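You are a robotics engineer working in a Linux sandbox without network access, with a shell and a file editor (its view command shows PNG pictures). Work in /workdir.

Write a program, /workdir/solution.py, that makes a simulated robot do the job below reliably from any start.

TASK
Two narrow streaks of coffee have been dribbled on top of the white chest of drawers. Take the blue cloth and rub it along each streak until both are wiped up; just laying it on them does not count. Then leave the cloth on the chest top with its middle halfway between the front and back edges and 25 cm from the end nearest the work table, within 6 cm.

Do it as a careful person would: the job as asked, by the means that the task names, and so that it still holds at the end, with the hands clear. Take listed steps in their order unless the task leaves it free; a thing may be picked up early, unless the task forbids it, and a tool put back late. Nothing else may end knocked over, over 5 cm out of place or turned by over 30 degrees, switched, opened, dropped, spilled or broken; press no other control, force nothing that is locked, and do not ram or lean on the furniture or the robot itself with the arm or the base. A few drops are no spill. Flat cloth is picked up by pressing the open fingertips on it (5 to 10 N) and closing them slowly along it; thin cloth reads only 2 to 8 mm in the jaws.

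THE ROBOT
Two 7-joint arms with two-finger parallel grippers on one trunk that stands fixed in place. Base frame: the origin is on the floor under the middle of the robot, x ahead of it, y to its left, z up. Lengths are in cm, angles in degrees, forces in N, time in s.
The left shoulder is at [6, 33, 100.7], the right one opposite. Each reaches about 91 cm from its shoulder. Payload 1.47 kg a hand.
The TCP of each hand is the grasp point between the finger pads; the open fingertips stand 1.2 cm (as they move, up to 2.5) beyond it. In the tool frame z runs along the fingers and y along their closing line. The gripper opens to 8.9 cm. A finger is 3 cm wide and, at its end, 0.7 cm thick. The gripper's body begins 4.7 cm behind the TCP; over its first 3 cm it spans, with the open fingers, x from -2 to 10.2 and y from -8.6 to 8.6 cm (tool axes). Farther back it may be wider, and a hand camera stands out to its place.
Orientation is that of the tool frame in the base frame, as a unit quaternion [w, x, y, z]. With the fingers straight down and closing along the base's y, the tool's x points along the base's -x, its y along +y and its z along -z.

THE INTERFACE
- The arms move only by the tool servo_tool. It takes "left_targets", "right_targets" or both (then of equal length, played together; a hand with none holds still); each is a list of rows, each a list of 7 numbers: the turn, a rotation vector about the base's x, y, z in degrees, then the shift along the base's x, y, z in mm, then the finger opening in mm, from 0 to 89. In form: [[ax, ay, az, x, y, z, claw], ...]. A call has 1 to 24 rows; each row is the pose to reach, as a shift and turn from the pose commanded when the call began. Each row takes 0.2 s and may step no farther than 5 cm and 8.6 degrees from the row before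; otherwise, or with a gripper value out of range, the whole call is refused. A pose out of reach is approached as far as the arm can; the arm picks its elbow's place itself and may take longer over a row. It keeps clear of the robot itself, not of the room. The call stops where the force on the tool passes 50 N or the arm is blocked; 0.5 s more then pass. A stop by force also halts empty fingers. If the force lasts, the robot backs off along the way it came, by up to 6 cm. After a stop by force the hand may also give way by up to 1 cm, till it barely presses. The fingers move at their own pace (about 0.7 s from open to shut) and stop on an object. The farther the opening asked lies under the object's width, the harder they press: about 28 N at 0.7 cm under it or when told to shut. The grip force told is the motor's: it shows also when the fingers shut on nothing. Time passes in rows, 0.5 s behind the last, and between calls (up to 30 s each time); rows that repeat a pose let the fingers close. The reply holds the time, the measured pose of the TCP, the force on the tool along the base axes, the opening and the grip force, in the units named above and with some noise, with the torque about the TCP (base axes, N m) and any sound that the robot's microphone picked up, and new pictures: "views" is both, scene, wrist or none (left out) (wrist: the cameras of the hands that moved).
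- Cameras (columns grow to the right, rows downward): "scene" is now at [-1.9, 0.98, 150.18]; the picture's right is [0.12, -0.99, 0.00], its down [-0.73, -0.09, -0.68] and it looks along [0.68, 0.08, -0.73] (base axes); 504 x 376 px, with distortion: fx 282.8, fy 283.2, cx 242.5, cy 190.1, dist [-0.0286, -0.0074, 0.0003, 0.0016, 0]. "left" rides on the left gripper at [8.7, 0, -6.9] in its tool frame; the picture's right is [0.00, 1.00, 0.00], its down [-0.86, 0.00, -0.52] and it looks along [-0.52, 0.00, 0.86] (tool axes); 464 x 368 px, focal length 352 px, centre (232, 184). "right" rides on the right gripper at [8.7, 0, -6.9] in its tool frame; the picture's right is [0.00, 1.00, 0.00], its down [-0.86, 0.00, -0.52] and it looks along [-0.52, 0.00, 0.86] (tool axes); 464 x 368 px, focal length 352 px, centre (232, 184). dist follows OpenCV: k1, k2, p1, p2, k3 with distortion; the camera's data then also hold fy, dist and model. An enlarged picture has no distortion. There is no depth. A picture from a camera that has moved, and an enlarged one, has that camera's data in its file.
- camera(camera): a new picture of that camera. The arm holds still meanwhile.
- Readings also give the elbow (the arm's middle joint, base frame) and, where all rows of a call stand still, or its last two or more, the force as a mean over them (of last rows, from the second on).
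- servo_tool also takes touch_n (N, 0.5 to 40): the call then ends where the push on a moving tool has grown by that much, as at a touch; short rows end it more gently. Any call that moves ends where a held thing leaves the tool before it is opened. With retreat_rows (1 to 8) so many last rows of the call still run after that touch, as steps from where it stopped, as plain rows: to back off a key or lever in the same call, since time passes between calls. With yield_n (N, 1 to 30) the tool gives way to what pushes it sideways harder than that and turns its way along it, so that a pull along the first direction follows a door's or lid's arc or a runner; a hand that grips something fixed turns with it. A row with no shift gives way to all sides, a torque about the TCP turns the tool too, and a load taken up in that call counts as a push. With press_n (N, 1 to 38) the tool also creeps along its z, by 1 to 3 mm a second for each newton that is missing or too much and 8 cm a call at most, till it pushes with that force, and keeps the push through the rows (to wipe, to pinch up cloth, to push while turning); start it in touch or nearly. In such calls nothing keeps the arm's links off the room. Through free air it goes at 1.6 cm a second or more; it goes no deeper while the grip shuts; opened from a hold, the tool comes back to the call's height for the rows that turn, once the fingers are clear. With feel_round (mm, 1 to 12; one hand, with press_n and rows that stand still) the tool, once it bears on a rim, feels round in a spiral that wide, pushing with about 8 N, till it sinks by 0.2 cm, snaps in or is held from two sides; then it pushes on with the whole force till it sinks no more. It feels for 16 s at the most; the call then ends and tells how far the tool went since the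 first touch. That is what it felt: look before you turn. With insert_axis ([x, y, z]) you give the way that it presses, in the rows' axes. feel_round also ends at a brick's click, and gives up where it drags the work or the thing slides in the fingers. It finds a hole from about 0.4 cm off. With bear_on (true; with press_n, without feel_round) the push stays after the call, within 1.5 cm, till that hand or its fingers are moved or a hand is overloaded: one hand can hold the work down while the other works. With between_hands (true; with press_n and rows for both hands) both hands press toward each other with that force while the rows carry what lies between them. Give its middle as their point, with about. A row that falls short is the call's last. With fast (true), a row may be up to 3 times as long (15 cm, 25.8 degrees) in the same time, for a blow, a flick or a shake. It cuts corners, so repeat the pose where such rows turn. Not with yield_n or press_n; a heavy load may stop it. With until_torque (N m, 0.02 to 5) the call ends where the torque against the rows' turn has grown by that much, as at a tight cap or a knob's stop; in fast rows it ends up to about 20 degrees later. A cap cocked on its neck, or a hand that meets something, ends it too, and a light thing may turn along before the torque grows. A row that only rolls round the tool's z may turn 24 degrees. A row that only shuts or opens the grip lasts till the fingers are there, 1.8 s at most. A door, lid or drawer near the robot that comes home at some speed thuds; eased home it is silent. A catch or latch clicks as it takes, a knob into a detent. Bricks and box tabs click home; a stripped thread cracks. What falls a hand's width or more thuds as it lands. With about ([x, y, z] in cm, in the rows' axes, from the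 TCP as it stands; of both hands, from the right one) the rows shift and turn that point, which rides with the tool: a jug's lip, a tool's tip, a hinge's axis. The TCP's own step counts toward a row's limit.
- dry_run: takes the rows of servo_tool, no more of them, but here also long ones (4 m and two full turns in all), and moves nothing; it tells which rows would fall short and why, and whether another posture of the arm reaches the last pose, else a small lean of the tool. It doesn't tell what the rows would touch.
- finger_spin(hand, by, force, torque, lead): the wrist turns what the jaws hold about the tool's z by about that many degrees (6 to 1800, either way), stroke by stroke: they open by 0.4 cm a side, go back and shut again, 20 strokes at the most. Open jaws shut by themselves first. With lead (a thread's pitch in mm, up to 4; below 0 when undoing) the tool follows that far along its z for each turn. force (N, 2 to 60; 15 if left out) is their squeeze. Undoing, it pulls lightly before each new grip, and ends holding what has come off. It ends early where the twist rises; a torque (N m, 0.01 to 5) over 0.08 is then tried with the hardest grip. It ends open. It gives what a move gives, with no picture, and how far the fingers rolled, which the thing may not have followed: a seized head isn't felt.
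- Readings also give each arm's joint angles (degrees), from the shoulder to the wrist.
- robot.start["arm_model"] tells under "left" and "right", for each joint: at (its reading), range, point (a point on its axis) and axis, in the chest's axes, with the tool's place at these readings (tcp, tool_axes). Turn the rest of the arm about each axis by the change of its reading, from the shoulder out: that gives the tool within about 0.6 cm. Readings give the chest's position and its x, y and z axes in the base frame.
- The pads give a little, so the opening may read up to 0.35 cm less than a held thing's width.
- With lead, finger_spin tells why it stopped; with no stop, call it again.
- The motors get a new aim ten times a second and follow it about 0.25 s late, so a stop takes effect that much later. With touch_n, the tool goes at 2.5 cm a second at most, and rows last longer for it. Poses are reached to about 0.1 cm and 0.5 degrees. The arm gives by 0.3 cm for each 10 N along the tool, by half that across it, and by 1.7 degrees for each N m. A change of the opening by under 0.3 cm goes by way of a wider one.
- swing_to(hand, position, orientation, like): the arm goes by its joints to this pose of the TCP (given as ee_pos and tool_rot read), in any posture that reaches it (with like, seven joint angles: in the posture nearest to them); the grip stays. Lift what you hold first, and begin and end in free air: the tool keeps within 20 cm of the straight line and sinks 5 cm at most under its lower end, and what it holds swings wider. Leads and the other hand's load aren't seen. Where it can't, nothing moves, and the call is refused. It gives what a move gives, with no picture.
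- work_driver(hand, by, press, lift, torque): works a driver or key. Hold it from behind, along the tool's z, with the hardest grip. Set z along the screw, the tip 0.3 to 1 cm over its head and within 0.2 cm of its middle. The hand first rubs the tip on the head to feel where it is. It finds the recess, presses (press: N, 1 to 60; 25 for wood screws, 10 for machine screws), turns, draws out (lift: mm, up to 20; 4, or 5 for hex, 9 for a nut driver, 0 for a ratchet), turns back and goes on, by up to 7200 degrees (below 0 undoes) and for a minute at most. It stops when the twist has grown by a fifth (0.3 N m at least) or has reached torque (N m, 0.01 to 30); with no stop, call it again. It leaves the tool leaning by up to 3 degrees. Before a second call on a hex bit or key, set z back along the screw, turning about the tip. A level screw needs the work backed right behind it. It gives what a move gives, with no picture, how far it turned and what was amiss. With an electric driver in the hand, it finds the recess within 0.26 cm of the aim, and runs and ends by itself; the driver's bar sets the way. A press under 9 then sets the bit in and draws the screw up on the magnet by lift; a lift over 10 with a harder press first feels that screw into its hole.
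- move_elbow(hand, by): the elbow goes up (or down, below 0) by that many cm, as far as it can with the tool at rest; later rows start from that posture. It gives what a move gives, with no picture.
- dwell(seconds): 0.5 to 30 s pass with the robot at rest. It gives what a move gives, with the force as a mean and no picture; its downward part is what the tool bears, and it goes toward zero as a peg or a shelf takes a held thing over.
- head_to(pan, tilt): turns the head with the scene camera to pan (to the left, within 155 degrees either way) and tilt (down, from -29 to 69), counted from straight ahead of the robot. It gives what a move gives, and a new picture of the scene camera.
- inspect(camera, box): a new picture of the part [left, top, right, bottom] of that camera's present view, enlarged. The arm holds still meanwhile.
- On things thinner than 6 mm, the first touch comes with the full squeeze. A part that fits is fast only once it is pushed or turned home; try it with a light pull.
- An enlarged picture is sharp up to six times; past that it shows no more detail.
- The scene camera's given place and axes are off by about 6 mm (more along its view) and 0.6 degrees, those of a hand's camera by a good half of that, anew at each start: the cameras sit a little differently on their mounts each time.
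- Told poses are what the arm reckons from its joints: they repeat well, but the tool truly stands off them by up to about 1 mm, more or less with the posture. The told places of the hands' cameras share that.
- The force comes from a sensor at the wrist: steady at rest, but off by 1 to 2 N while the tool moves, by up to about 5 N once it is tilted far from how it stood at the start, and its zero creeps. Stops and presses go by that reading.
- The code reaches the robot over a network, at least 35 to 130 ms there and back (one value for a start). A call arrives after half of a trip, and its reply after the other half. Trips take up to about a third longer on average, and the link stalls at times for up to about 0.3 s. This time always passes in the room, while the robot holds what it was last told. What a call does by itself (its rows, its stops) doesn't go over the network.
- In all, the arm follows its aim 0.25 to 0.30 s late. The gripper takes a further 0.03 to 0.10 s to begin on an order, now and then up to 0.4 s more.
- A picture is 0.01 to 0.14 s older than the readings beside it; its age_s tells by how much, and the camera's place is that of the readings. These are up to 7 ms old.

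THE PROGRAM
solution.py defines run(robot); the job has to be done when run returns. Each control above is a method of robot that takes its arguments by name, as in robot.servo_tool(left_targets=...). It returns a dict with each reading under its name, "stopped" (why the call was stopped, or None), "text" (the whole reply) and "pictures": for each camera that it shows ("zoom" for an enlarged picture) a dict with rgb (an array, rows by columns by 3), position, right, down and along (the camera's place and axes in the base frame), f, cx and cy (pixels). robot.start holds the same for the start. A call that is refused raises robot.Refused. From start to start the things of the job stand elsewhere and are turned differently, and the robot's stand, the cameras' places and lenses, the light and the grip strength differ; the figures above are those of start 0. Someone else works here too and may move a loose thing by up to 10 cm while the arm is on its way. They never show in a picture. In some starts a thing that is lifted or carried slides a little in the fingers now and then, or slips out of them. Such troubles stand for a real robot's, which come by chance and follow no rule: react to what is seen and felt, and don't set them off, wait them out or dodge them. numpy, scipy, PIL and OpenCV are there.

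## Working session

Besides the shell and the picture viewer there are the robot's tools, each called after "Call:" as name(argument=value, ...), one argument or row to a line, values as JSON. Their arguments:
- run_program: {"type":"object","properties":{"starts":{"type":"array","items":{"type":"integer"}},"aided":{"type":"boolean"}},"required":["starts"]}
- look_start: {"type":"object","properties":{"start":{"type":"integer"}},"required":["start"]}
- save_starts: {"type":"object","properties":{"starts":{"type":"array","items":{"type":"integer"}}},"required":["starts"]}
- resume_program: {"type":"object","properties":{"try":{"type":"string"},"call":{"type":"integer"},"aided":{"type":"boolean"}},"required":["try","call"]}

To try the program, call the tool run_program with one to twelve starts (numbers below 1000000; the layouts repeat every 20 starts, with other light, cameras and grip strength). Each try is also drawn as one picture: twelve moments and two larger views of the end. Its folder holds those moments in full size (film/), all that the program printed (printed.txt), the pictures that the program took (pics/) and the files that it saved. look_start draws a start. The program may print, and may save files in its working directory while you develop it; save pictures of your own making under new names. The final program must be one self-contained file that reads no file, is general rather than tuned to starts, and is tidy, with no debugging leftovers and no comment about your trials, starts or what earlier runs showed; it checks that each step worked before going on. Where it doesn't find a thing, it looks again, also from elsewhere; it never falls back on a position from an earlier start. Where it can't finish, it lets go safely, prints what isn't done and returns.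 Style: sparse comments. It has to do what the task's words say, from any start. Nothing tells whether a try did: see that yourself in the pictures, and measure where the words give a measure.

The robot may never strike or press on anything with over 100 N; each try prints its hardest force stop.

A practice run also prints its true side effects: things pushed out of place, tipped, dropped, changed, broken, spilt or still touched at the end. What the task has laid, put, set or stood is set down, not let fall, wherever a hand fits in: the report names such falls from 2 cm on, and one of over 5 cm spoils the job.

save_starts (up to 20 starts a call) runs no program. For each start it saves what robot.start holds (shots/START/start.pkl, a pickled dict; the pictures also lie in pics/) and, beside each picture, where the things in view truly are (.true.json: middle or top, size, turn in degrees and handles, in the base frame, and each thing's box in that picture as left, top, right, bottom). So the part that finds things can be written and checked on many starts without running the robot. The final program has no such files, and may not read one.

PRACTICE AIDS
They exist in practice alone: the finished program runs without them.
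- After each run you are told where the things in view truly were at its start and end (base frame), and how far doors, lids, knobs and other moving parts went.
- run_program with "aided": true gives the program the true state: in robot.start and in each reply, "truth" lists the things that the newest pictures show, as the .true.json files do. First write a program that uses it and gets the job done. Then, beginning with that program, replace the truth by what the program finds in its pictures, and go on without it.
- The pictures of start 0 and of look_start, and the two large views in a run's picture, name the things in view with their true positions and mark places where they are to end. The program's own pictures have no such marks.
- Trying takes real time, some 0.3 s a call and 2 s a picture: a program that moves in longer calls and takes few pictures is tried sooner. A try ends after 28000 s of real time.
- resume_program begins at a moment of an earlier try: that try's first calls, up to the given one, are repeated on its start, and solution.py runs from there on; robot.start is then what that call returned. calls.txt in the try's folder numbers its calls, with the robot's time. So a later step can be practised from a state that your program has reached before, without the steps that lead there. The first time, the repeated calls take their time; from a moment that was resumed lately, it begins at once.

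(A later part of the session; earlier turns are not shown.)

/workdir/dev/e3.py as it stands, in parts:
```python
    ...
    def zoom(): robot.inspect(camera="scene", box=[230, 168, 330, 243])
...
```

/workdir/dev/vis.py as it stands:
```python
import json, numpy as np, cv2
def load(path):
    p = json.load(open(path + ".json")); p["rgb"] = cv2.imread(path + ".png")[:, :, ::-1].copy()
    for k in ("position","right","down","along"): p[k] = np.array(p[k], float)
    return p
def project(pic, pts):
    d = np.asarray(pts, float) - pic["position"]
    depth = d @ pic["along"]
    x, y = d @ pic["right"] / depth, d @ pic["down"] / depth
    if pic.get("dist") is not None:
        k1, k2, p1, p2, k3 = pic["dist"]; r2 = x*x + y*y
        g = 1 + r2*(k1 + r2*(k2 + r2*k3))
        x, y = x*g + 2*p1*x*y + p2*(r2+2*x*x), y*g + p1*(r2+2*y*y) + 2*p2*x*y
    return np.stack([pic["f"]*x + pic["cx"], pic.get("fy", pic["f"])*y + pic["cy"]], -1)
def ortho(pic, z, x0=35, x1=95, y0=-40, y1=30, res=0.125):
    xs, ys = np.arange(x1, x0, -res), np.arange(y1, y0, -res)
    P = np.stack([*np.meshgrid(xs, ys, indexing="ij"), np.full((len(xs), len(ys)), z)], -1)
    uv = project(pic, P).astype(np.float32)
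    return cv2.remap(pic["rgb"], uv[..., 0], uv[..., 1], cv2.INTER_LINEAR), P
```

Call:
run_program(
  starts=[101,104,203,312,400,506,607,708,810,902,1013,1119],
)

```text
start 101: the program ran to its end; ended at 112 s after 49 calls; force stops 0; side effects: none; picture: runs/011_start101/film.png
truly, at the start (base frame, cm): smooth polishing cloth middle [67.8, 0.8, 85.1], its own corners [[57.8, 11.1, 85.1], [57.2, -8.6, 85.1], [77.1, -9.2, 85.1], [77.6, 10.5, 85.1]], 100% lying open; stock chest top top [59.0, 5.0, 85.0], turned -90.0 degrees; gift box lid middle [48.0, 23.0, 88.0], turned -90.0 degrees; small gift box middle [48.0, 23.0, 86.7], turned -90.0 degrees; gift box lid middle [48.0, 36.0, 88.0], turned -90.0 degrees; sponge middle [60.0, 22.0, 86.6]; dial middle [71.0, -15.4, 89.8], turned to 0.0 degrees (shut 0.0, open 355.0); small gift box middle [48.0, 36.0, 86.7], turned -90.0 degrees; kitchen timer middle [71.0, -15.4, 86.7], turned -90.0 degrees; bead tube stopper middle [72.0, 19.0, 94.4], turned -93.0 degrees; bead tube stopper middle [72.0, 23.0, 94.4], turned -102.0 degrees; bead tube stopper middle [72.0, 27.0, 94.4], turned -101.0 degrees; seed bead tube middle [72.0, 19.0, 90.2], turned -93.0 degrees; seed bead tube middle [72.0, 23.0, 90.2], turned -102.0 degrees; top stock chest drawer middle [52.4, 5.0, 72.3], slid to 0.0 (shut 0.0, open 34.3); seed bead tube middle [72.0, 27.0, 90.2], turned -101.0 degrees
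truly, at the end (base frame, cm): smooth polishing cloth middle [58.7, -10.5, 85.8], its own corners [[51.2, -1.3, 85.1], [52.3, -12.8, 85.1], [58.2, -19.1, 85.1], [63.1, -11.2, 85.4]], 48% lying open; stock chest top top [59.0, 5.0, 85.0], turned -90.0 degrees; dial middle [71.0, -15.4, 89.8], turned to 0.0 degrees (shut 0.0, open 355.0); gift box lid middle [48.0, 23.0, 88.0], turned -90.0 degrees; kitchen timer middle [71.0, -15.4, 86.7], turned -90.0 degrees; small gift box middle [48.0, 23.0, 86.7], turned -90.0 degrees; sponge middle [60.0, 22.0, 86.6]; bead tube stopper middle [72.0, 19.0, 94.4], turned -93.0 degrees; top stock chest drawer middle [52.4, 5.0, 72.3], slid to 0.0 (shut 0.0, open 34.3); seed bead tube middle [72.0, 19.0, 90.2], turned -93.0 degrees; seed bead tube middle [72.0, 23.0, 90.2], turned -102.0 degrees; measuring jug middle [22.5, -64.5, 83.2], turned 95.0 degrees; cleaner lid middle [42.8, -66.0, 87.0], turned to -0.0 degrees (shut 0.0, open 105.0); seed bead tube middle [72.0, 27.0, 90.2], turned -101.0 degrees; cleaner start button middle [35.8, -68.0, 81.1], slid to -0.0 (shut 0.0, open 0.2); bead tube stopper middle [72.0, 31.0, 94.4], turned -100.0 degrees
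truly, parts that move: dial turns from 0 (shut) to 355 (open) degrees: 0 at the start, 0 to 0 on the way, 0 at the end; top stock chest drawer slides from 0 (shut) to 343 (open) mm: 0 at the start, 0 to 0 on the way, 0 at the end; cleaner lid turns from 0 (shut) to 105 (open) degrees: -0 at the start, -0 to -0 on the way, -0 at the end; second stock chest drawer slides from 0 (shut) to 343 (open) mm: 0 at the start, 0 to 0 on the way, 0 at the end; cleaner start button slides from 0 (shut) to 2 (open) mm: -0 at the start, -0 to -0 on the way, -0 at the end
Both streaks are wiped up and the cloth is in its place.

start 104: the program ran to its end; ended at 138 s after 71 calls; force stops 0; side effects: none; picture: runs/011_start104/film.png
truly, at the start (base frame, cm): smooth polishing cloth middle [72.8, 0.8, 85.1], its own corners [[62.8, 11.1, 85.1], [62.2, -8.6, 85.1], [82.1, -9.2, 85.1], [82.6, 10.5, 85.1]], 100% lying open; stock chest top top [64.0, 5.0, 85.0], turned -90.0 degrees; dial middle [65.0, -28.0, 89.8], turned to 0.0 degrees (shut 0.0, open 355.0); gift box lid middle [53.0, 23.0, 88.0], turned -90.0 degrees; kitchen timer middle [65.0, -28.0, 86.7], turned -90.0 degrees; small gift box middle [53.0, 23.0, 86.7], turned -90.0 degrees; sponge middle [65.0, 22.0, 86.6]; gift box lid middle [53.0, 36.0, 88.0], turned -90.0 degrees; small gift box middle [53.0, 36.0, 86.7], turned -90.0 degrees; top stock chest drawer middle [57.4, 5.0, 72.3], slid to 0.0 (shut 0.0, open 34.3)
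truly, at the end (base frame, cm): smooth polishing cloth middle [63.5, -11.4, 85.9], its own corners [[57.6, -10.2, 85.1], [59.4, -13.8, 85.1], [64.6, -14.7, 85.1], [68.3, -11.1, 85.2]], 36% lying open; stock chest top top [64.0, 5.0, 85.0], turned -90.0 degrees; gift box lid middle [53.0, 23.0, 88.0], turned -90.0 degrees; dial middle [65.0, -28.0, 89.8], turned to 0.0 degrees (shut 0.0, open 355.0); small gift box middle [53.0, 23.0, 86.7], turned -90.0 degrees; sponge middle [65.0, 22.0, 86.6]; kitchen timer middle [65.0, -28.0, 86.7], turned -90.0 degrees; bead tube stopper middle [77.0, 19.0, 94.4], turned -93.0 degrees; top stock chest drawer middle [57.4, 5.0, 72.3], slid to 0.0 (shut 0.0, open 34.3); seed bead tube middle [77.0, 19.0, 90.2], turned -93.0 degrees; bead tube stopper middle [77.0, 23.0, 94.4], turned -102.0 degrees; measuring jug middle [27.5, -64.5, 83.2], turned 95.0 degrees; seed bead tube middle [77.0, 23.0, 90.2], turned -102.0 degrees; bead tube stopper middle [77.0, 27.0, 94.4], turned -101.0 degrees; cleaner lid middle [47.8, -66.0, 87.0], turned to -0.0 degrees (shut 0.0, open 105.0); seed bead tube middle [77.0, 27.0, 90.2], turned -101.0 degrees
truly, parts that move: dial turns from 0 (shut) to 355 (open) degrees: 0 at the start, 0 to 0 on the way, 0 at the end; top stock chest drawer slides from 0 (shut) to 343 (open) mm: 0 at the start, 0 to 0 on the way, 0 at the end; cleaner lid turns from 0 (shut) to 105 (open) degrees: -0 at the start, -0 to -0 on the way, -0 at the end; cleaner start button slides from 0 (shut) to 2 (open) mm: -0 at the start, -0 to -0 on the way, -0 at the end; second stock chest drawer slides from 0 (shut) to 343 (open) mm: 0 at the start, 0 to 0 on the way, 0 at the end
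Both streaks are wiped up and the cloth is in its place.

start 203: the program ran to its end; ended at 109 s after 57 calls; force stops 0; side effects: none; picture: runs/011_start203/film.png
truly, at the start (base frame, cm): smooth polishing cloth middle [77.8, 5.8, 85.1], its own corners [[67.8, 16.1, 85.1], [67.2, -3.6, 85.1], [87.1, -4.2, 85.1], [87.6, 15.5, 85.1]], 100% lying open; stock chest top top [69.0, 10.0, 85.0], turned -90.0 degrees; gift box lid middle [58.0, 28.0, 88.0], turned -90.0 degrees; small gift box middle [58.0, 28.0, 86.7], turned -90.0 degrees; gift box lid middle [58.0, 41.0, 88.0], turned -90.0 degrees; small gift box middle [58.0, 41.0, 86.7], turned -90.0 degrees; sponge middle [70.0, 27.0, 86.6]; top stock chest drawer middle [62.4, 10.0, 72.3], slid to 0.0 (shut 0.0, open 34.3); dial middle [81.0, -16.6, 89.8], turned to 0.0 degrees (shut 0.0, open 355.0); kitchen timer middle [81.0, -16.6, 86.7], turned -90.0 degrees
truly, at the end (base frame, cm): smooth polishing cloth middle [68.8, -5.4, 85.9], its own corners [[63.9, 0.5, 85.1], [65.0, -9.9, 85.3], [73.4, -13.8, 85.2], [73.7, -2.6, 85.3]], 45% lying open; stock chest top top [69.0, 10.0, 85.0], turned -90.0 degrees; gift box lid middle [58.0, 28.0, 88.0], turned -90.0 degrees; dial middle [81.0, -16.6, 89.8], turned to 0.0 degrees (shut 0.0, open 355.0); small gift box middle [58.0, 28.0, 86.7], turned -90.0 degrees; sponge middle [70.0, 27.0, 86.6]; kitchen timer middle [81.0, -16.6, 86.7], turned -90.0 degrees; top stock chest drawer middle [62.4, 10.0, 72.3], slid to 0.0 (shut 0.0, open 34.3); seed bead tube middle [82.0, 24.0, 90.2], turned -93.0 degrees; measuring jug middle [32.5, -59.5, 83.2], turned 95.0 degrees; seed bead tube middle [82.0, 28.0, 90.2], turned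 -102.0 degrees; seed bead tube middle [82.0, 32.0, 90.2], turned -101.0 degrees; cleaner lid middle [52.8, -61.0, 87.0], turned to -0.0 degrees (shut 0.0, open 105.0); cleaner start button middle [45.8, -63.0, 81.1], slid to -0.0 (shut 0.0, open 0.2); gift box lid middle [58.0, 41.0, 88.0], turned -90.0 degrees; small gift box middle [58.0, 41.0, 86.7], turned -90.0 degrees
truly, parts that move: top stock chest drawer slides from 0 (shut) to 343 (open) mm: 0 at the start, 0 to 0 on the way, 0 at the end; dial turns from 0 (shut) to 355 (open) degrees: 0 at the start, 0 to 0 on the way, 0 at the end; cleaner lid turns from 0 (shut) to 105 (open) degrees: -0 at the start, -0 to -0 on the way, -0 at the end; second stock chest drawer slides from 0 (shut) to 343 (open) mm: 0 at the start, 0 to 0 on the way, 0 at the end; cleaner start button slides from 0 (shut) to 2 (open) mm: -0 at the start, -0 to -0 on the way, -0 at the end
Both streaks are wiped up and the cloth is in its place.

start 312: the program ran to its end; ended at 124 s after 75 calls; force stops 0; side effects: none; picture: runs/011_start312/film.png
truly, at the start (base frame, cm): smooth polishing cloth middle [77.8, 5.8, 85.1], its own corners [[67.8, 16.1, 85.1], [67.2, -3.6, 85.1], [87.1, -4.2, 85.1], [87.6, 15.5, 85.1]], 100% lying open; stock chest top top [69.0, 10.0, 85.0], turned -90.0 degrees; gift box lid middle [58.0, 28.0, 88.0], turned -90.0 degrees; small gift box middle [58.0, 28.0, 86.7], turned -90.0 degrees; dial middle [71.9, -23.0, 89.8], turned to 0.0 degrees (shut 0.0, open 355.0); kitchen timer middle [71.9, -23.0, 86.7], turned -90.0 degrees; gift box lid middle [58.0, 41.0, 88.0], turned -90.0 degrees; small gift box middle [58.0, 41.0, 86.7], turned -90.0 degrees; sponge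 middle [70.0, 27.0, 86.6]; top stock chest drawer middle [62.4, 10.0, 72.3], slid to 0.0 (shut 0.0, open 34.3)
truly, at the end (base frame, cm): smooth polishing cloth middle [68.9, -6.5, 85.9], its own corners [[63.8, -5.7, 85.1], [62.4, -8.6, 85.1], [73.4, -16.2, 85.2], [74.4, -5.4, 85.7]], 48% lying open; stock chest top top [69.0, 10.0, 85.0], turned -90.0 degrees; dial middle [71.9, -23.0, 89.8], turned to 0.0 degrees (shut 0.0, open 355.0); gift box lid middle [58.0, 28.0, 88.0], turned -90.0 degrees; small gift box middle [58.0, 28.0, 86.7], turned -90.0 degrees; kitchen timer middle [71.9, -23.0, 86.7], turned -90.0 degrees; sponge middle [70.0, 27.0, 86.6]; top stock chest drawer middle [62.4, 10.0, 72.3], slid to 0.0 (shut 0.0, open 34.3); bead tube stopper middle [82.0, 24.0, 94.4], turned -93.0 degrees; seed bead tube middle [82.0, 24.0, 90.2], turned -93.0 degrees; measuring jug middle [32.5, -59.5, 83.2], turned 95.0 degrees; bead tube stopper middle [82.0, 28.0, 94.4], turned -102.0 degrees; seed bead tube middle [82.0, 28.0, 90.2], turned -102.0 degrees; bead tube stopper middle [82.0, 32.0, 94.4], turned -101.0 degrees; seed bead tube middle [82.0, 32.0, 90.2], turned -101.0 degrees; cleaner lid middle [52.8, -61.0, 87.0], turned to -0.0 degrees (shut 0.0, open 105.0)
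truly, parts that move: dial turns from 0 (shut) to 355 (open) degrees: 0 at the start, 0 to 0 on the way, 0 at the end; top stock chest drawer slides from 0 (shut) to 343 (open) mm: 0 at the start, 0 to 0 on the way, 0 at the end; cleaner lid turns from 0 (shut) to 105 (open) degrees: -0 at the start, -0 to -0 on the way, -0 at the end; cleaner start button slides from 0 (shut) to 2 (open) mm: -0 at the start, -0 to -0 on the way, -0 at the end; second stock chest drawer slides from 0 (shut) to 343 (open) mm: 0 at the start, 0 to 0 on the way, 0 at the end
Both streaks are wiped up and the cloth is in its place.

start 400: the program ran to its end; ended at 109 s after 51 calls; force stops 0; side effects: none; picture: runs/011_start400/film.png
truly, at the start (base frame, cm): smooth polishing cloth middle [72.8, 5.8, 85.1], its own corners [[62.8, 16.1, 85.1], [62.2, -3.6, 85.1], [82.1, -4.2, 85.1], [82.6, 15.5, 85.1]], 100% lying open; stock chest top top [64.0, 10.0, 85.0], turned -90.0 degrees; gift box lid middle [53.0, 28.0, 88.0], turned -90.0 degrees; small gift box middle [53.0, 28.0, 86.7], turned -90.0 degrees; sponge middle [65.0, 27.0, 86.6]; gift box lid middle [53.0, 41.0, 88.0], turned -90.0 degrees; top stock chest drawer middle [57.4, 10.0, 72.3], slid to 0.0 (shut 0.0, open 34.3); small gift box middle [53.0, 41.0, 86.7], turned -90.0 degrees; dial middle [73.1, -23.0, 89.8], turned to 0.0 degrees (shut 0.0, open 355.0); kitchen timer middle [73.1, -23.0, 86.7], turned -90.0 degrees; seed bead tube middle [77.0, 32.0, 90.2], turned -101.0 degrees; seed bead tube middle [77.0, 36.0, 90.2], turned -100.0 degrees; bead tube rack middle [77.0, 34.0, 86.7], turned -90.0 degrees; seed bead tube middle [77.0, 40.0, 90.2], turned -92.0 degrees; seed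 bead tube middle [77.0, 44.0, 90.2], turned -75.0 degrees
truly, at the end (base frame, cm): smooth polishing cloth middle [63.4, -6.0, 85.8], its own corners [[57.0, 1.0, 85.1], [57.9, -10.0, 85.1], [70.2, -14.0, 85.1], [70.2, 0.5, 85.1]], 45% lying open; stock chest top top [64.0, 10.0, 85.0], turned -90.0 degrees; gift box lid middle [53.0, 28.0, 88.0], turned -90.0 degrees; small gift box middle [53.0, 28.0, 86.7], turned -90.0 degrees; sponge middle [65.0, 27.0, 86.6]; top stock chest drawer middle [57.4, 10.0, 72.3], slid to 0.0 (shut 0.0, open 34.3); dial middle [73.1, -23.0, 89.8], turned to 0.0 degrees (shut 0.0, open 355.0); measuring jug middle [27.5, -59.5, 83.2], turned 95.0 degrees; seed bead tube middle [77.0, 24.0, 90.2], turned -93.0 degrees; kitchen timer middle [73.1, -23.0, 86.7], turned -90.0 degrees; cleaner lid middle [47.8, -61.0, 87.0], turned to -0.0 degrees (shut 0.0, open 105.0); seed bead tube middle [77.0, 28.0, 90.2], turned -102.0 degrees; cleaner start button middle [40.8, -63.0, 81.1], slid to -0.0 (shut 0.0, open 0.2); seed bead tube middle [77.0, 32.0, 90.2], turned -101.0 degrees; gift box lid middle [53.0, 41.0, 88.0], turned -90.0 degrees; bead tube stopper middle [77.0, 36.0, 94.4], turned -100.0 degrees
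truly, parts that move: top stock chest drawer slides from 0 (shut) to 343 (open) mm: 0 at the start, 0 to 0 on the way, 0 at the end; dial turns from 0 (shut) to 355 (open) degrees: 0 at the start, 0 to 0 on the way, 0 at the end; cleaner lid turns from 0 (shut) to 105 (open) degrees: -0 at the start, -0 to -0 on the way, -0 at the end; second stock chest drawer slides from 0 (shut) to 343 (open) mm: 0 at the start, 0 to 0 on the way, 0 at the end; cleaner start button slides from 0 (shut) to 2 (open) mm: -0 at the start, -0 to -0 on the way, -0 at the end
Both streaks are wiped up and the cloth is in its place.

start 506: the program ran to its end; ended at 100 s after 48 calls; force stops 0; side effects: none; picture: runs/011_start506/film.png
truly, at the start (base frame, cm): smooth polishing cloth middle [67.8, 5.8, 85.1], its own corners [[57.8, 16.1, 85.1], [57.2, -3.6, 85.1], [77.1, -4.2, 85.1], [77.6, 15.5, 85.1]], 100% lying open; stock chest top top [59.0, 10.0, 85.0], turned -90.0 degrees; gift box lid middle [48.0, 28.0, 88.0], turned -90.0 degrees; small gift box middle [48.0, 28.0, 86.7], turned -90.0 degrees; sponge middle [60.0, 27.0, 86.6]; dial middle [71.0, -9.8, 89.8], turned to 0.0 degrees (shut 0.0, open 355.0); kitchen timer middle [71.0, -9.8, 86.7], turned -90.0 degrees; gift box lid middle [48.0, 41.0, 88.0], turned -90.0 degrees; small gift box middle [48.0, 41.0, 86.7], turned -90.0 degrees; top stock chest drawer middle [52.4, 10.0, 72.3], slid to 0.0 (shut 0.0, open 34.3); seed bead tube middle [72.0, 24.0, 90.2], turned -93.0 degrees; seed bead tube middle [72.0, 28.0, 90.2], turned -102.0 degrees; bead tube stopper middle [72.0, 36.0, 94.4], turned -100.0 degrees
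truly, at the end (base frame, cm): smooth polishing cloth middle [59.2, -5.4, 85.8], its own corners [[52.9, -2.9, 85.1], [54.6, -9.1, 85.2], [61.3, -13.7, 85.1], [63.7, -4.2, 85.4]], 42% lying open; stock chest top top [59.0, 10.0, 85.0], turned -90.0 degrees; dial middle [71.0, -9.8, 89.8], turned to 0.0 degrees (shut 0.0, open 355.0); kitchen timer middle [71.0, -9.8, 86.7], turned -90.0 degrees; gift box lid middle [48.0, 28.0, 88.0], turned -90.0 degrees; small gift box middle [48.0, 28.0, 86.7], turned -90.0 degrees; sponge middle [60.0, 27.0, 86.6]; top stock chest drawer middle [52.4, 10.0, 72.3], slid to 0.0 (shut 0.0, open 34.3); seed bead tube middle [72.0, 24.0, 90.2], turned -93.0 degrees; measuring jug middle [22.5, -59.5, 83.2], turned 95.0 degrees; cleaner lid middle [42.8, -61.0, 87.0], turned to -0.0 degrees (shut 0.0, open 105.0); seed bead tube middle [72.0, 28.0, 90.2], turned -102.0 degrees; cleaner start button middle [35.8, -63.0, 81.1], slid to -0.0 (shut 0.0, open 0.2); seed bead tube middle [72.0, 32.0, 90.2], turned -101.0 degrees; ultrasonic cleaner middle [41.7, -61.0, 81.3], turned -90.0 degrees; gift box lid middle [48.0, 41.0, 88.0], turned -90.0 degrees
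truly, parts that move: dial turns from 0 (shut) to 355 (open) degrees: 0 at the start, 0 to 0 on the way, 0 at the end; top stock chest drawer slides from 0 (shut) to 343 (open) mm: 0 at the start, 0 to 0 on the way, 0 at the end; cleaner lid turns from 0 (shut) to 105 (open) degrees: -0 at the start, -0 to -0 on the way, -0 at the end; second stock chest drawer slides from 0 (shut) to 343 (open) mm: 0 at the start, 0 to 0 on the way, 0 at the end; cleaner start button slides from 0 (shut) to 2 (open) mm: -0 at the start, -0 to -0 on the way, -0 at the end
Both streaks are wiped up and the cloth is in its place.

start 607: the program ran to its end; ended at 133 s after 76 calls; force stops 0; side effects: none; picture: runs/011_start607/film.png
truly, at the start (base frame, cm): smooth polishing cloth middle [77.8, 5.8, 85.1], its own corners [[67.8, 16.1, 85.1], [67.2, -3.6, 85.1], [87.1, -4.2, 85.1], [87.6, 15.5, 85.1]], 100% lying open; stock chest top top [69.0, 10.0, 85.0], turned -90.0 degrees; gift box lid middle [58.0, 28.0, 88.0], turned -90.0 degrees; small gift box middle [58.0, 28.0, 86.7], turned -90.0 degrees; gift box lid middle [58.0, 41.0, 88.0], turned -90.0 degrees; small gift box middle [58.0, 41.0, 86.7], turned -90.0 degrees; sponge middle [70.0, 27.0, 86.6]; top stock chest drawer middle [62.4, 10.0, 72.3], slid to 0.0 (shut 0.0, open 34.3); bead tube stopper middle [82.0, 24.0, 94.4], turned -93.0 degrees; seed bead tube middle [82.0, 24.0, 90.2], turned -93.0 degrees
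truly, at the end (base frame, cm): smooth polishing cloth middle [69.0, -5.1, 85.9], its own corners [[64.9, 0.1, 85.1], [64.9, -11.7, 85.2], [71.8, -11.3, 85.1], [72.5, -1.9, 85.2]], 41% lying open; stock chest top top [69.0, 10.0, 85.0], turned -90.0 degrees; dial middle [81.0, -16.3, 89.8], turned to 0.0 degrees (shut 0.0, open 355.0); gift box lid middle [58.0, 28.0, 88.0], turned -90.0 degrees; kitchen timer middle [81.0, -16.3, 86.7], turned -90.0 degrees; small gift box middle [58.0, 28.0, 86.7], turned -90.0 degrees; sponge middle [70.0, 27.0, 86.6]; top stock chest drawer middle [62.4, 10.0, 72.3], slid to 0.0 (shut 0.0, open 34.3); bead tube stopper middle [82.0, 24.0, 94.4], turned -93.0 degrees; measuring jug middle [32.5, -59.5, 83.2], turned 95.0 degrees; seed bead tube middle [82.0, 24.0, 90.2], turned -93.0 degrees; bead tube stopper middle [82.0, 28.0, 94.4], turned -102.0 degrees; seed bead tube middle [82.0, 28.0, 90.2], turned -102.0 degrees; bead tube stopper middle [82.0, 32.0, 94.4], turned -101.0 degrees; cleaner lid middle [52.8, -61.0, 87.0], turned to -0.0 degrees (shut 0.0, open 105.0); seed bead tube middle [82.0, 32.0, 90.2], turned -101.0 degrees
truly, parts that move: top stock chest drawer slides from 0 (shut) to 343 (open) mm: 0 at the start, 0 to 0 on the way, 0 at the end; cleaner lid turns from 0 (shut) to 105 (open) degrees: -0 at the start, -0 to -0 on the way, -0 at the end; dial turns from 0 (shut) to 355 (open) degrees: 0 at the start, 0 to 0 on the way, 0 at the end; second stock chest drawer slides from 0 (shut) to 343 (open) mm: 0 at the start, 0 to 0 on the way, 0 at the end
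Both streaks are wiped up and the cloth is in its place.

start 708: the program ran to its end; ended at 113 s after 51 calls; force stops 0; side effects: none; picture: runs/011_start708/film.png
truly, at the start (base frame, cm): smooth polishing cloth middle [72.8, 5.8, 85.1], its own corners [[62.8, 16.1, 85.1], [62.2, -3.6, 85.1], [82.1, -4.2, 85.1], [82.6, 15.5, 85.1]], 100% lying open; stock chest top top [64.0, 10.0, 85.0], turned -90.0 degrees; gift box lid middle [53.0, 28.0, 88.0], turned -90.0 degrees; small gift box middle [53.0, 28.0, 86.7], turned -90.0 degrees; gift box lid middle [53.0, 41.0, 88.0], turned -90.0 degrees; sponge middle [65.0, 27.0, 86.6]; small gift box middle [53.0, 41.0, 86.7], turned -90.0 degrees; top stock chest drawer middle [57.4, 10.0, 72.3], slid to 0.0 (shut 0.0, open 34.3)
truly, at the end (base frame, cm): smooth polishing cloth middle [64.8, -5.3, 85.9], its own corners [[58.0, -2.9, 85.1], [58.3, -9.4, 85.1], [68.7, -14.2, 85.1], [70.6, -1.7, 85.9]], 49% lying open; stock chest top top [64.0, 10.0, 85.0], turned -90.0 degrees; gift box lid middle [53.0, 28.0, 88.0], turned -90.0 degrees; small gift box middle [53.0, 28.0, 86.7], turned -90.0 degrees; dial middle [76.0, -17.8, 89.8], turned to 0.0 degrees (shut 0.0, open 355.0); sponge middle [65.0, 27.0, 86.6]; bead tube stopper middle [77.0, 24.0, 94.4], turned -93.0 degrees; top stock chest drawer middle [57.4, 10.0, 72.3], slid to 0.0 (shut 0.0, open 34.3); kitchen timer middle [76.0, -17.8, 86.7], turned -90.0 degrees; seed bead tube middle [77.0, 24.0, 90.2], turned -93.0 degrees; measuring jug middle [27.5, -59.5, 83.2], turned 95.0 degrees; bead tube stopper middle [77.0, 28.0, 94.4], turned -102.0 degrees; seed bead tube middle [77.0, 28.0, 90.2], turned -102.0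 degrees; cleaner lid middle [47.8, -61.0, 87.0], turned to -0.0 degrees (shut 0.0, open 105.0); bead tube stopper middle [77.0, 32.0, 94.4], turned -101.0 degrees; cleaner start button middle [40.8, -63.0, 81.1], slid to -0.0 (shut 0.0, open 0.2)
truly, parts that move: top stock chest drawer slides from 0 (shut) to 343 (open) mm: 0 at the start, 0 to 0 on the way, 0 at the end; cleaner lid turns from 0 (shut) to 105 (open) degrees: -0 at the start, -0 to -0 on the way, -0 at the end; cleaner start button slides from 0 (shut) to 2 (open) mm: -0 at the start, -0 to -0 on the way, -0 at the end; dial turns from 0 (shut) to 355 (open) degrees: 0 at the start, 0 to 0 on the way, 0 at the end; second stock chest drawer slides from 0 (shut) to 343 (open) mm: 0 at the start, 0 to 0 on the way, 0 at the end
Both streaks are wiped up and the cloth is in its place.

start 810: the program ran to its end; ended at 108 s after 51 calls; force stops 0; side effects: none; picture: runs/011_start810/film.png
truly, at the start (base frame, cm): smooth polishing cloth middle [72.8, 5.8, 85.1], its own corners [[62.8, 16.1, 85.1], [62.2, -3.6, 85.1], [82.1, -4.2, 85.1], [82.6, 15.5, 85.1]], 100% lying open; stock chest top top [64.0, 10.0, 85.0], turned -90.0 degrees; gift box lid middle [53.0, 28.0, 88.0], turned -90.0 degrees; small gift box middle [53.0, 28.0, 86.7], turned -90.0 degrees; sponge middle [65.0, 27.0, 86.6]; gift box lid middle [53.0, 41.0, 88.0], turned -90.0 degrees; small gift box middle [53.0, 41.0, 86.7], turned -90.0 degrees; top stock chest drawer middle [57.4, 10.0, 72.3], slid to 0.0 (shut 0.0, open 34.3)
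truly, at the end (base frame, cm): smooth polishing cloth middle [63.9, -4.9, 85.9], its own corners [[57.7, -3.2, 85.1], [58.9, -8.1, 85.1], [67.8, -13.0, 85.2], [69.4, -2.1, 85.2]], 43% lying open; stock chest top top [64.0, 10.0, 85.0], turned -90.0 degrees; gift box lid middle [53.0, 28.0, 88.0], turned -90.0 degrees; small gift box middle [53.0, 28.0, 86.7], turned -90.0 degrees; sponge middle [65.0, 27.0, 86.6]; top stock chest drawer middle [57.4, 10.0, 72.3], slid to 0.0 (shut 0.0, open 34.3); measuring jug middle [27.5, -59.5, 83.2], turned 95.0 degrees; seed bead tube middle [77.0, 24.0, 90.2], turned -93.0 degrees; seed bead tube middle [77.0, 28.0, 90.2], turned -102.0 degrees; cleaner lid middle [47.8, -61.0, 87.0], turned to -0.0 degrees (shut 0.0, open 105.0); dial middle [80.4, -23.0, 89.8], turned to 0.0 degrees (shut 0.0, open 355.0); kitchen timer middle [80.4, -23.0, 86.7], turned -90.0 degrees; cleaner start button middle [40.8, -63.0, 81.1], slid to -0.0 (shut 0.0, open 0.2); seed bead tube middle [77.0, 32.0, 90.2], turned -101.0 degrees; gift box lid middle [53.0, 41.0, 88.0], turned -90.0 degrees; ultrasonic cleaner middle [46.7, -61.0, 81.3], turned -90.0 degrees
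truly, parts that move: top stock chest drawer slides from 0 (shut) to 343 (open) mm: 0 at the start, 0 to 0 on the way, 0 at the end; cleaner lid turns from 0 (shut) to 105 (open) degrees: -0 at the start, -0 to -0 on the way, -0 at the end; dial turns from 0 (shut) to 355 (open) degrees: 0 at the start, 0 to 0 on the way, 0 at the end; second stock chest drawer slides from 0 (shut) to 343 (open) mm: 0 at the start, 0 to 0 on the way, 0 at the end; cleaner start button slides from 0 (shut) to 2 (open) mm: -0 at the start, -0 to -0 on the way, -0 at the end
Both streaks are wiped up and the cloth is in its place.

start 902: the program ran to its end; ended at 109 s after 57 calls; force stops 0; side effects: none; picture: runs/011_start902/film.png
truly, at the start (base frame, cm): smooth polishing cloth middle [77.8, 5.8, 85.1], its own corners [[67.8, 16.1, 85.1], [67.2, -3.6, 85.1], [87.1, -4.2, 85.1], [87.6, 15.5, 85.1]], 100% lying open; stock chest top top [69.0, 10.0, 85.0], turned -90.0 degrees; gift box lid middle [58.0, 28.0, 88.0], turned -90.0 degrees; small gift box middle [58.0, 28.0, 86.7], turned -90.0 degrees; dial middle [77.8, -23.0, 89.8], turned to 0.0 degrees (shut 0.0, open 355.0); gift box lid middle [58.0, 41.0, 88.0], turned -90.0 degrees; kitchen timer middle [77.8, -23.0, 86.7], turned -90.0 degrees; small gift box middle [58.0, 41.0, 86.7], turned -90.0 degrees; sponge middle [70.0, 27.0, 86.6]
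truly, at the end (base frame, cm): smooth polishing cloth middle [68.9, -5.5, 85.9], its own corners [[62.9, -2.5, 85.0], [62.5, -11.1, 85.1], [73.6, -11.5, 85.1], [73.3, -3.8, 85.9]], 42% lying open; stock chest top top [69.0, 10.0, 85.0], turned -90.0 degrees; gift box lid middle [58.0, 28.0, 88.0], turned -90.0 degrees; small gift box middle [58.0, 28.0, 86.7], turned -90.0 degrees; sponge middle [70.0, 27.0, 86.6]; top stock chest drawer middle [62.4, 10.0, 72.3], slid to 0.0 (shut 0.0, open 34.3); dial middle [77.8, -23.0, 89.8], turned to 0.0 degrees (shut 0.0, open 355.0); measuring jug middle [32.5, -59.5, 83.2], turned 95.0 degrees; kitchen timer middle [77.8, -23.0, 86.7], turned -90.0 degrees; seed bead tube middle [82.0, 24.0, 90.2], turned -93.0 degrees; seed bead tube middle [82.0, 28.0, 90.2], turned -102.0 degrees; cleaner lid middle [52.8, -61.0, 87.0], turned to -0.0 degrees (shut 0.0, open 105.0); seed bead tube middle [82.0, 32.0, 90.2], turned -101.0 degrees; cleaner start button middle [45.8, -63.0, 81.1], slid to -0.0 (shut 0.0, open 0.2); gift box lid middle [58.0, 41.0, 88.0], turned -90.0 degrees; small gift box middle [58.0, 41.0, 86.7], turned -90.0 degrees
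truly, parts that move: dial turns from 0 (shut) to 355 (open) degrees: 0 at the start, 0 to 0 on the way, 0 at the end; cleaner lid turns from 0 (shut) to 105 (open) degrees: -0 at the start, -0 to -0 on the way, -0 at the end; top stock chest drawer slides from 0 (shut) to 343 (open) mm: 0 at the start, 0 to 0 on the way, 0 at the end; second stock chest drawer slides from 0 (shut) to 343 (open) mm: 0 at the start, 0 to 0 on the way, 0 at the end; cleaner start button slides from 0 (shut) to 2 (open) mm: -0 at the start, -0 to -0 on the way, -0 at the end
Both streaks are wiped up and the cloth is in its place.

start 1013: the program ran to its end; ended at 106 s after 58 calls; force stops 0; side effects: none; picture: runs/011_start1013/film.png
truly, at the start (base frame, cm): smooth polishing cloth middle [77.8, 5.8, 85.1], its own corners [[67.8, 16.1, 85.1], [67.2, -3.6, 85.1], [87.1, -4.2, 85.1], [87.6, 15.5, 85.1]], 100% lying open; stock chest top top [69.0, 10.0, 85.0], turned -90.0 degrees; gift box lid middle [58.0, 28.0, 88.0], turned -90.0 degrees; small gift box middle [58.0, 28.0, 86.7], turned -90.0 degrees; gift box lid middle [58.0, 41.0, 88.0], turned -90.0 degrees; sponge middle [70.0, 27.0, 86.6]; small gift box middle [58.0, 41.0, 86.7], turned -90.0 degrees; top stock chest drawer middle [62.4, 10.0, 72.3], slid to 0.0 (shut 0.0, open 34.3)
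truly, at the end (base frame, cm): smooth polishing cloth middle [68.5, -4.5, 86.0], its own corners [[63.4, -5.2, 85.1], [65.7, -9.6, 85.6], [72.9, -11.0, 86.5], [70.2, -1.8, 86.0]], 42% lying open; stock chest top top [69.0, 10.0, 85.0], turned -90.0 degrees; gift box lid middle [58.0, 28.0, 88.0], turned -90.0 degrees; small gift box middle [58.0, 28.0, 86.7], turned -90.0 degrees; sponge middle [70.0, 27.0, 86.6]; top stock chest drawer middle [62.4, 10.0, 72.3], slid to 0.0 (shut 0.0, open 34.3); bead tube stopper middle [82.0, 24.0, 94.4], turned -93.0 degrees; seed bead tube middle [82.0, 24.0, 90.2], turned -93.0 degrees; measuring jug middle [32.5, -59.5, 83.2], turned 95.0 degrees; bead tube stopper middle [82.0, 28.0, 94.4], turned -102.0 degrees; seed bead tube middle [82.0, 28.0, 90.2], turned -102.0 degrees; bead tube stopper middle [82.0, 32.0, 94.4], turned -101.0 degrees; dial middle [87.2, -23.0, 89.8], turned to 0.0 degrees (shut 0.0, open 355.0); seed bead tube middle [82.0, 32.0, 90.2], turned -101.0 degrees; cleaner lid middle [52.8, -61.0, 87.0], turned to -0.0 degrees (shut 0.0, open 105.0); kitchen timer middle [87.2, -23.0, 86.7], turned -90.0 degrees
truly, parts that move: top stock chest drawer slides from 0 (shut) to 343 (open) mm: 0 at the start, 0 to 0 on the way, 0 at the end; cleaner lid turns from 0 (shut) to 105 (open) degrees: -0 at the start, -0 to -0 on the way, -0 at the end; cleaner start button slides from 0 (shut) to 2 (open) mm: -0 at the start, -0 to -0 on the way, -0 at the end; dial turns from 0 (shut) to 355 (open) degrees: 0 at the start, 0 to 0 on the way, 0 at the end; second stock chest drawer slides from 0 (shut) to 343 (open) mm: 0 at the start, 0 to 0 on the way, 0 at the end
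Both streaks are wiped up and the cloth is in its place.

start 1119: the program ran to its end; ended at 105 s after 58 calls; force stops 0; side effects: none; picture: runs/011_start1119/film.png
truly, at the start (base frame, cm): smooth polishing cloth middle [77.8, 5.8, 85.1], its own corners [[67.8, 16.1, 85.1], [67.2, -3.6, 85.1], [87.1, -4.2, 85.1], [87.6, 15.5, 85.1]], 100% lying open; stock chest top top [69.0, 10.0, 85.0], turned -90.0 degrees; gift box lid middle [58.0, 28.0, 88.0], turned -90.0 degrees; small gift box middle [58.0, 28.0, 86.7], turned -90.0 degrees; gift box lid middle [58.0, 41.0, 88.0], turned -90.0 degrees; small gift box middle [58.0, 41.0, 86.7], turned -90.0 degrees; sponge middle [70.0, 27.0, 86.6]; top stock chest drawer middle [62.4, 10.0, 72.3], slid to 0.0 (shut 0.0, open 34.3); seed bead tube middle [82.0, 24.0, 90.2], turned -93.0 degrees
truly, at the end (base frame, cm): smooth polishing cloth middle [68.2, -5.6, 85.9], its own corners [[60.1, 0.2, 85.4], [63.4, -12.2, 85.1], [73.2, -14.7, 85.1], [74.8, 0.1, 85.1]], 47% lying open; stock chest top top [69.0, 10.0, 85.0], turned -90.0 degrees; dial middle [81.0, -12.5, 89.8], turned to 0.0 degrees (shut 0.0, open 355.0); gift box lid middle [58.0, 28.0, 88.0], turned -90.0 degrees; kitchen timer middle [81.0, -12.5, 86.7], turned -90.0 degrees; small gift box middle [58.0, 28.0, 86.7], turned -90.0 degrees; sponge middle [70.0, 27.0, 86.6]; top stock chest drawer middle [62.4, 10.0, 72.3], slid to 0.0 (shut 0.0, open 34.3); measuring jug middle [32.5, -59.5, 83.2], turned 95.0 degrees; seed bead tube middle [82.0, 24.0, 90.2], turned -93.0 degrees; seed bead tube middle [82.0, 28.0, 90.2], turned -102.0 degrees; bead tube stopper middle [82.0, 32.0, 94.4], turned -101.0 degrees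; cleaner lid middle [52.8, -61.0, 87.0], turned to -0.0 degrees (shut 0.0, open 105.0); seed bead tube middle [82.0, 32.0, 90.2], turned -101.0 degrees; cleaner start button middle [45.8, -63.0, 81.1], slid to -0.0 (shut 0.0, open 0.2); gift box lid middle [58.0, 41.0, 88.0], turned -90.0 degrees
truly, parts that move: top stock chest drawer slides from 0 (shut) to 343 (open) mm: 0 at the start, 0 to 0 on the way, 0 at the end; cleaner lid turns from 0 (shut) to 105 (open) degrees: -0 at the start, -0 to -0 on the way, -0 at the end; dial turns from 0 (shut) to 355 (open) degrees: 0 at the start, 0 to 0 on the way, 0 at the end; second stock chest drawer slides from 0 (shut) to 343 (open) mm: 0 at the start, 0 to 0 on the way, 0 at the end; cleaner start button slides from 0 (shut) to 2 (open) mm: -0 at the start, -0 to -0 on the way, -0 at the end
Both streaks are wiped up and the cloth is in its place.
```

```bash
cd /workdir; cat > /tmp/a.py <<'E'
import sys,glob; sys.path.insert(0,'dev')
import numpy as np, cv2
from vis import load, ortho
R={101:((59,5),(58.7,-10.5)),104:((64,5),(63.5,-11.4)),203:((69,10),(68.8,-5.4)),312:((69,10),(68.9,-6.5)),400:((64,10),(63.4,-6.0)),506:((59,10),(59.2,-5.4)),607:((69,10),(69,-5.1)),708:((64,10),(64.8,-5.3)),810:((64,10),(63.9,-4.9)),902:((69,10),(68.9,-5.5)),1013:((69,10),(68.5,-4.5)),1119:((69,10),(68.2,-5.6))}
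tiles=[]
for n,(c,e) in R.items():
    zs=sorted(glob.glob(f'runs/011_start{n}/pics/*zoom.png'))
    print(n,'off by %.1f cm'%np.hypot(e[0]-c[0],e[1]-(c[1]-14.4)),'checks',len(zs)-1)
    col=[]
    for f in (zs[0],zs[-2],zs[-1]):
        im,_=ortho(load(f[:-4]),85,c[0]-23,c[0]+3,c[1]-34,c[1]-1,0.11)
        col.append(im[:,:,::-1].copy())
    cv2.putText(col[0],str(n),(5,20),0,.7,(0,255,255),2); tiles.append(np.vstack(col))
cv2.imwrite('/tmp/o.png',np.vstack([np.hstack(tiles[:6]),np.hstack(tiles[6:])]))
E
python /tmp/a.py; md5sum solution.py runs/011_start101/solution.py
```

```text
101 off by 1.1 cm checks 2
104 off by 2.1 cm checks 3
203 off by 1.0 cm checks 2
312 off by 2.1 cm checks 3
400 off by 1.7 cm checks 2
506 off by 1.0 cm checks 2
607 off by 0.7 cm checks 3
708 off by 1.2 cm checks 2
810 off by 0.5 cm checks 2
902 off by 1.1 cm checks 2
1013 off by 0.5 cm checks 2
1119 off by 1.4 cm checks 2
978b499269b8c392482806f3bb2ba423  solution.py
978b499269b8c392482806f3bb2ba423  runs/011_start101/solution.py
```

View /tmp/o.png

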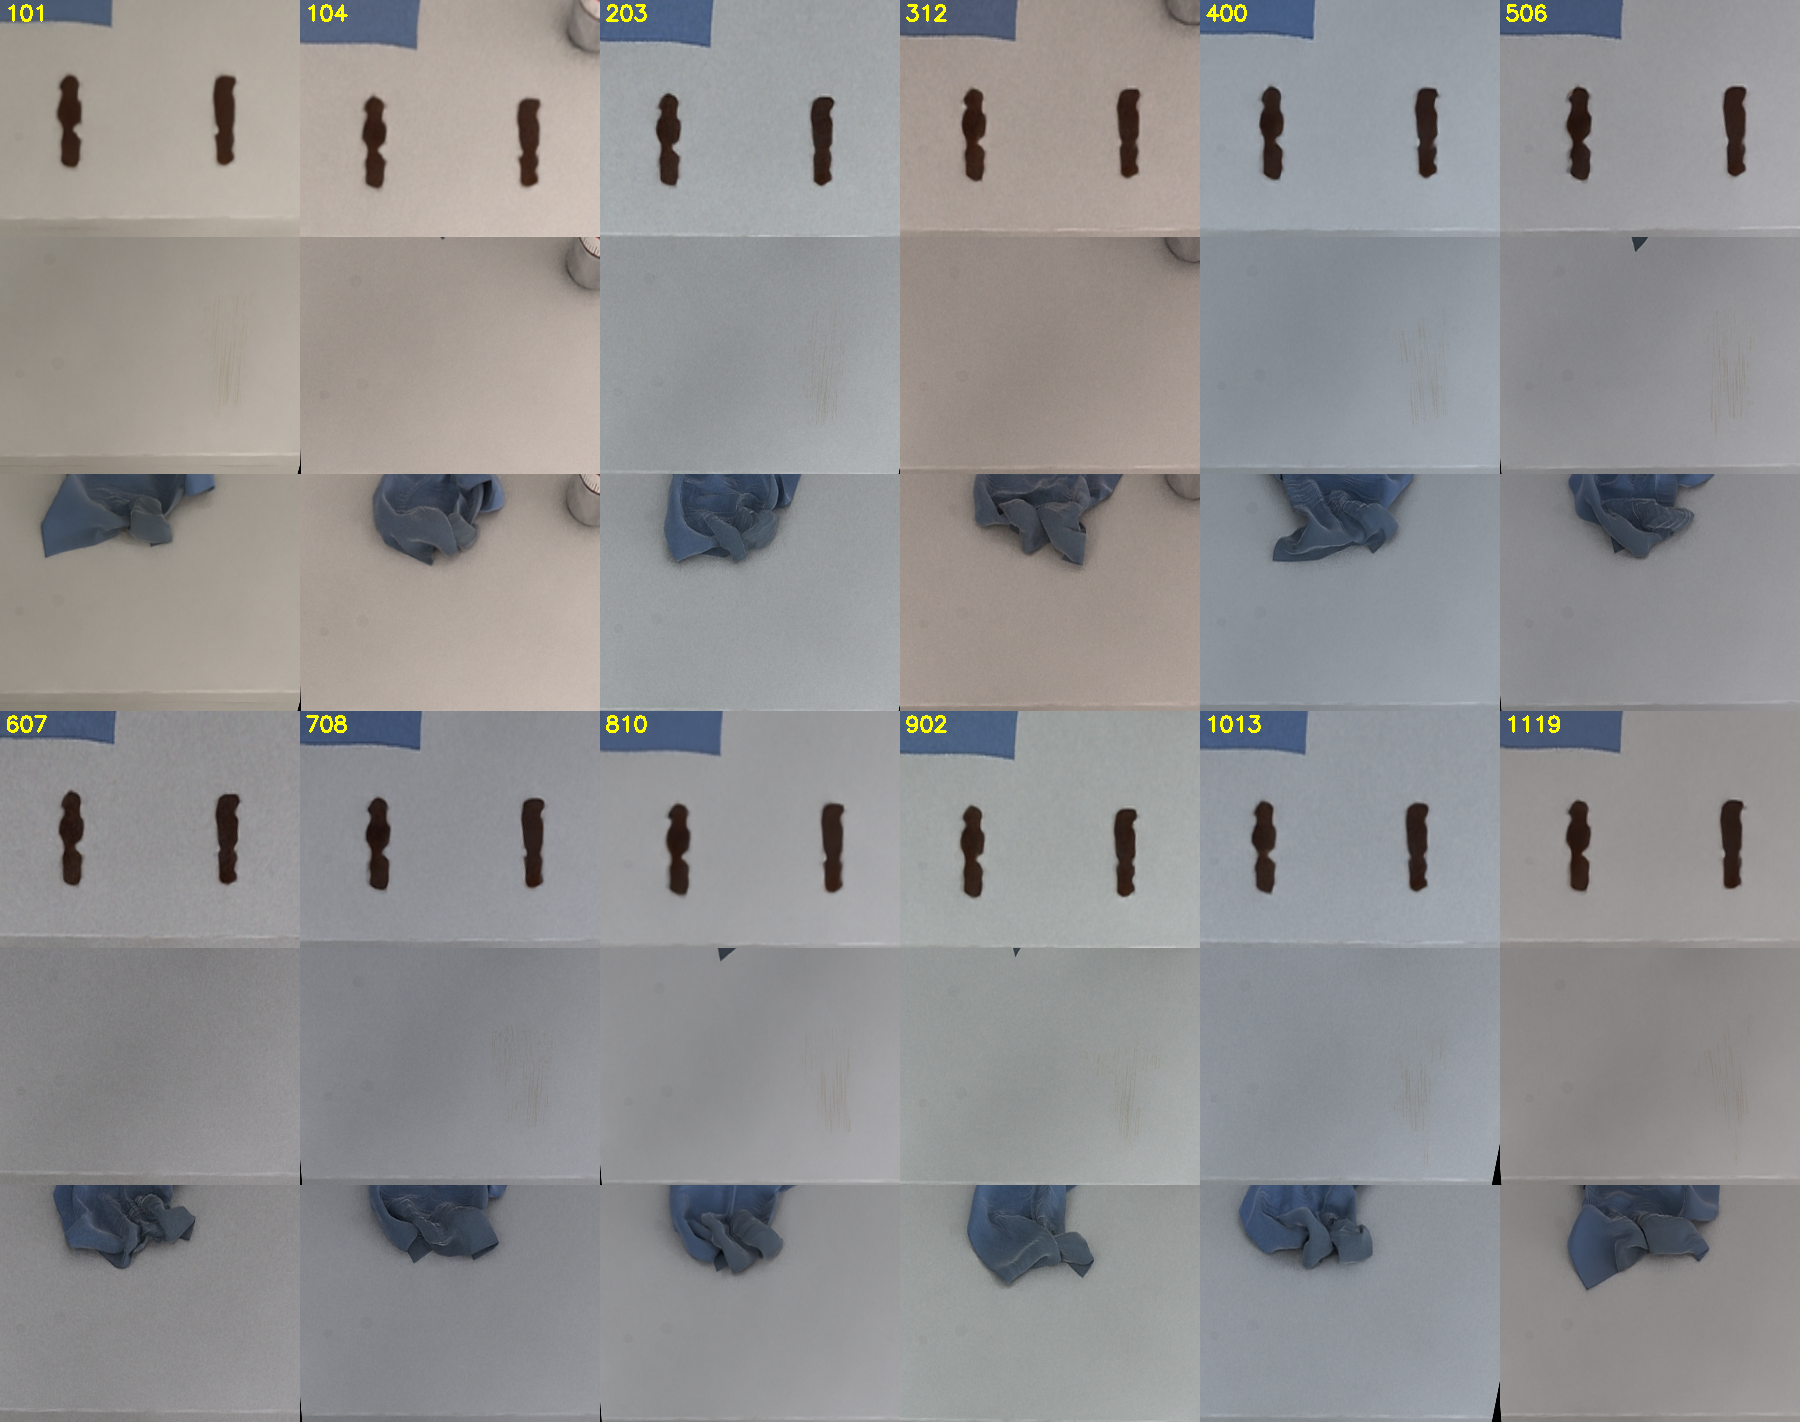

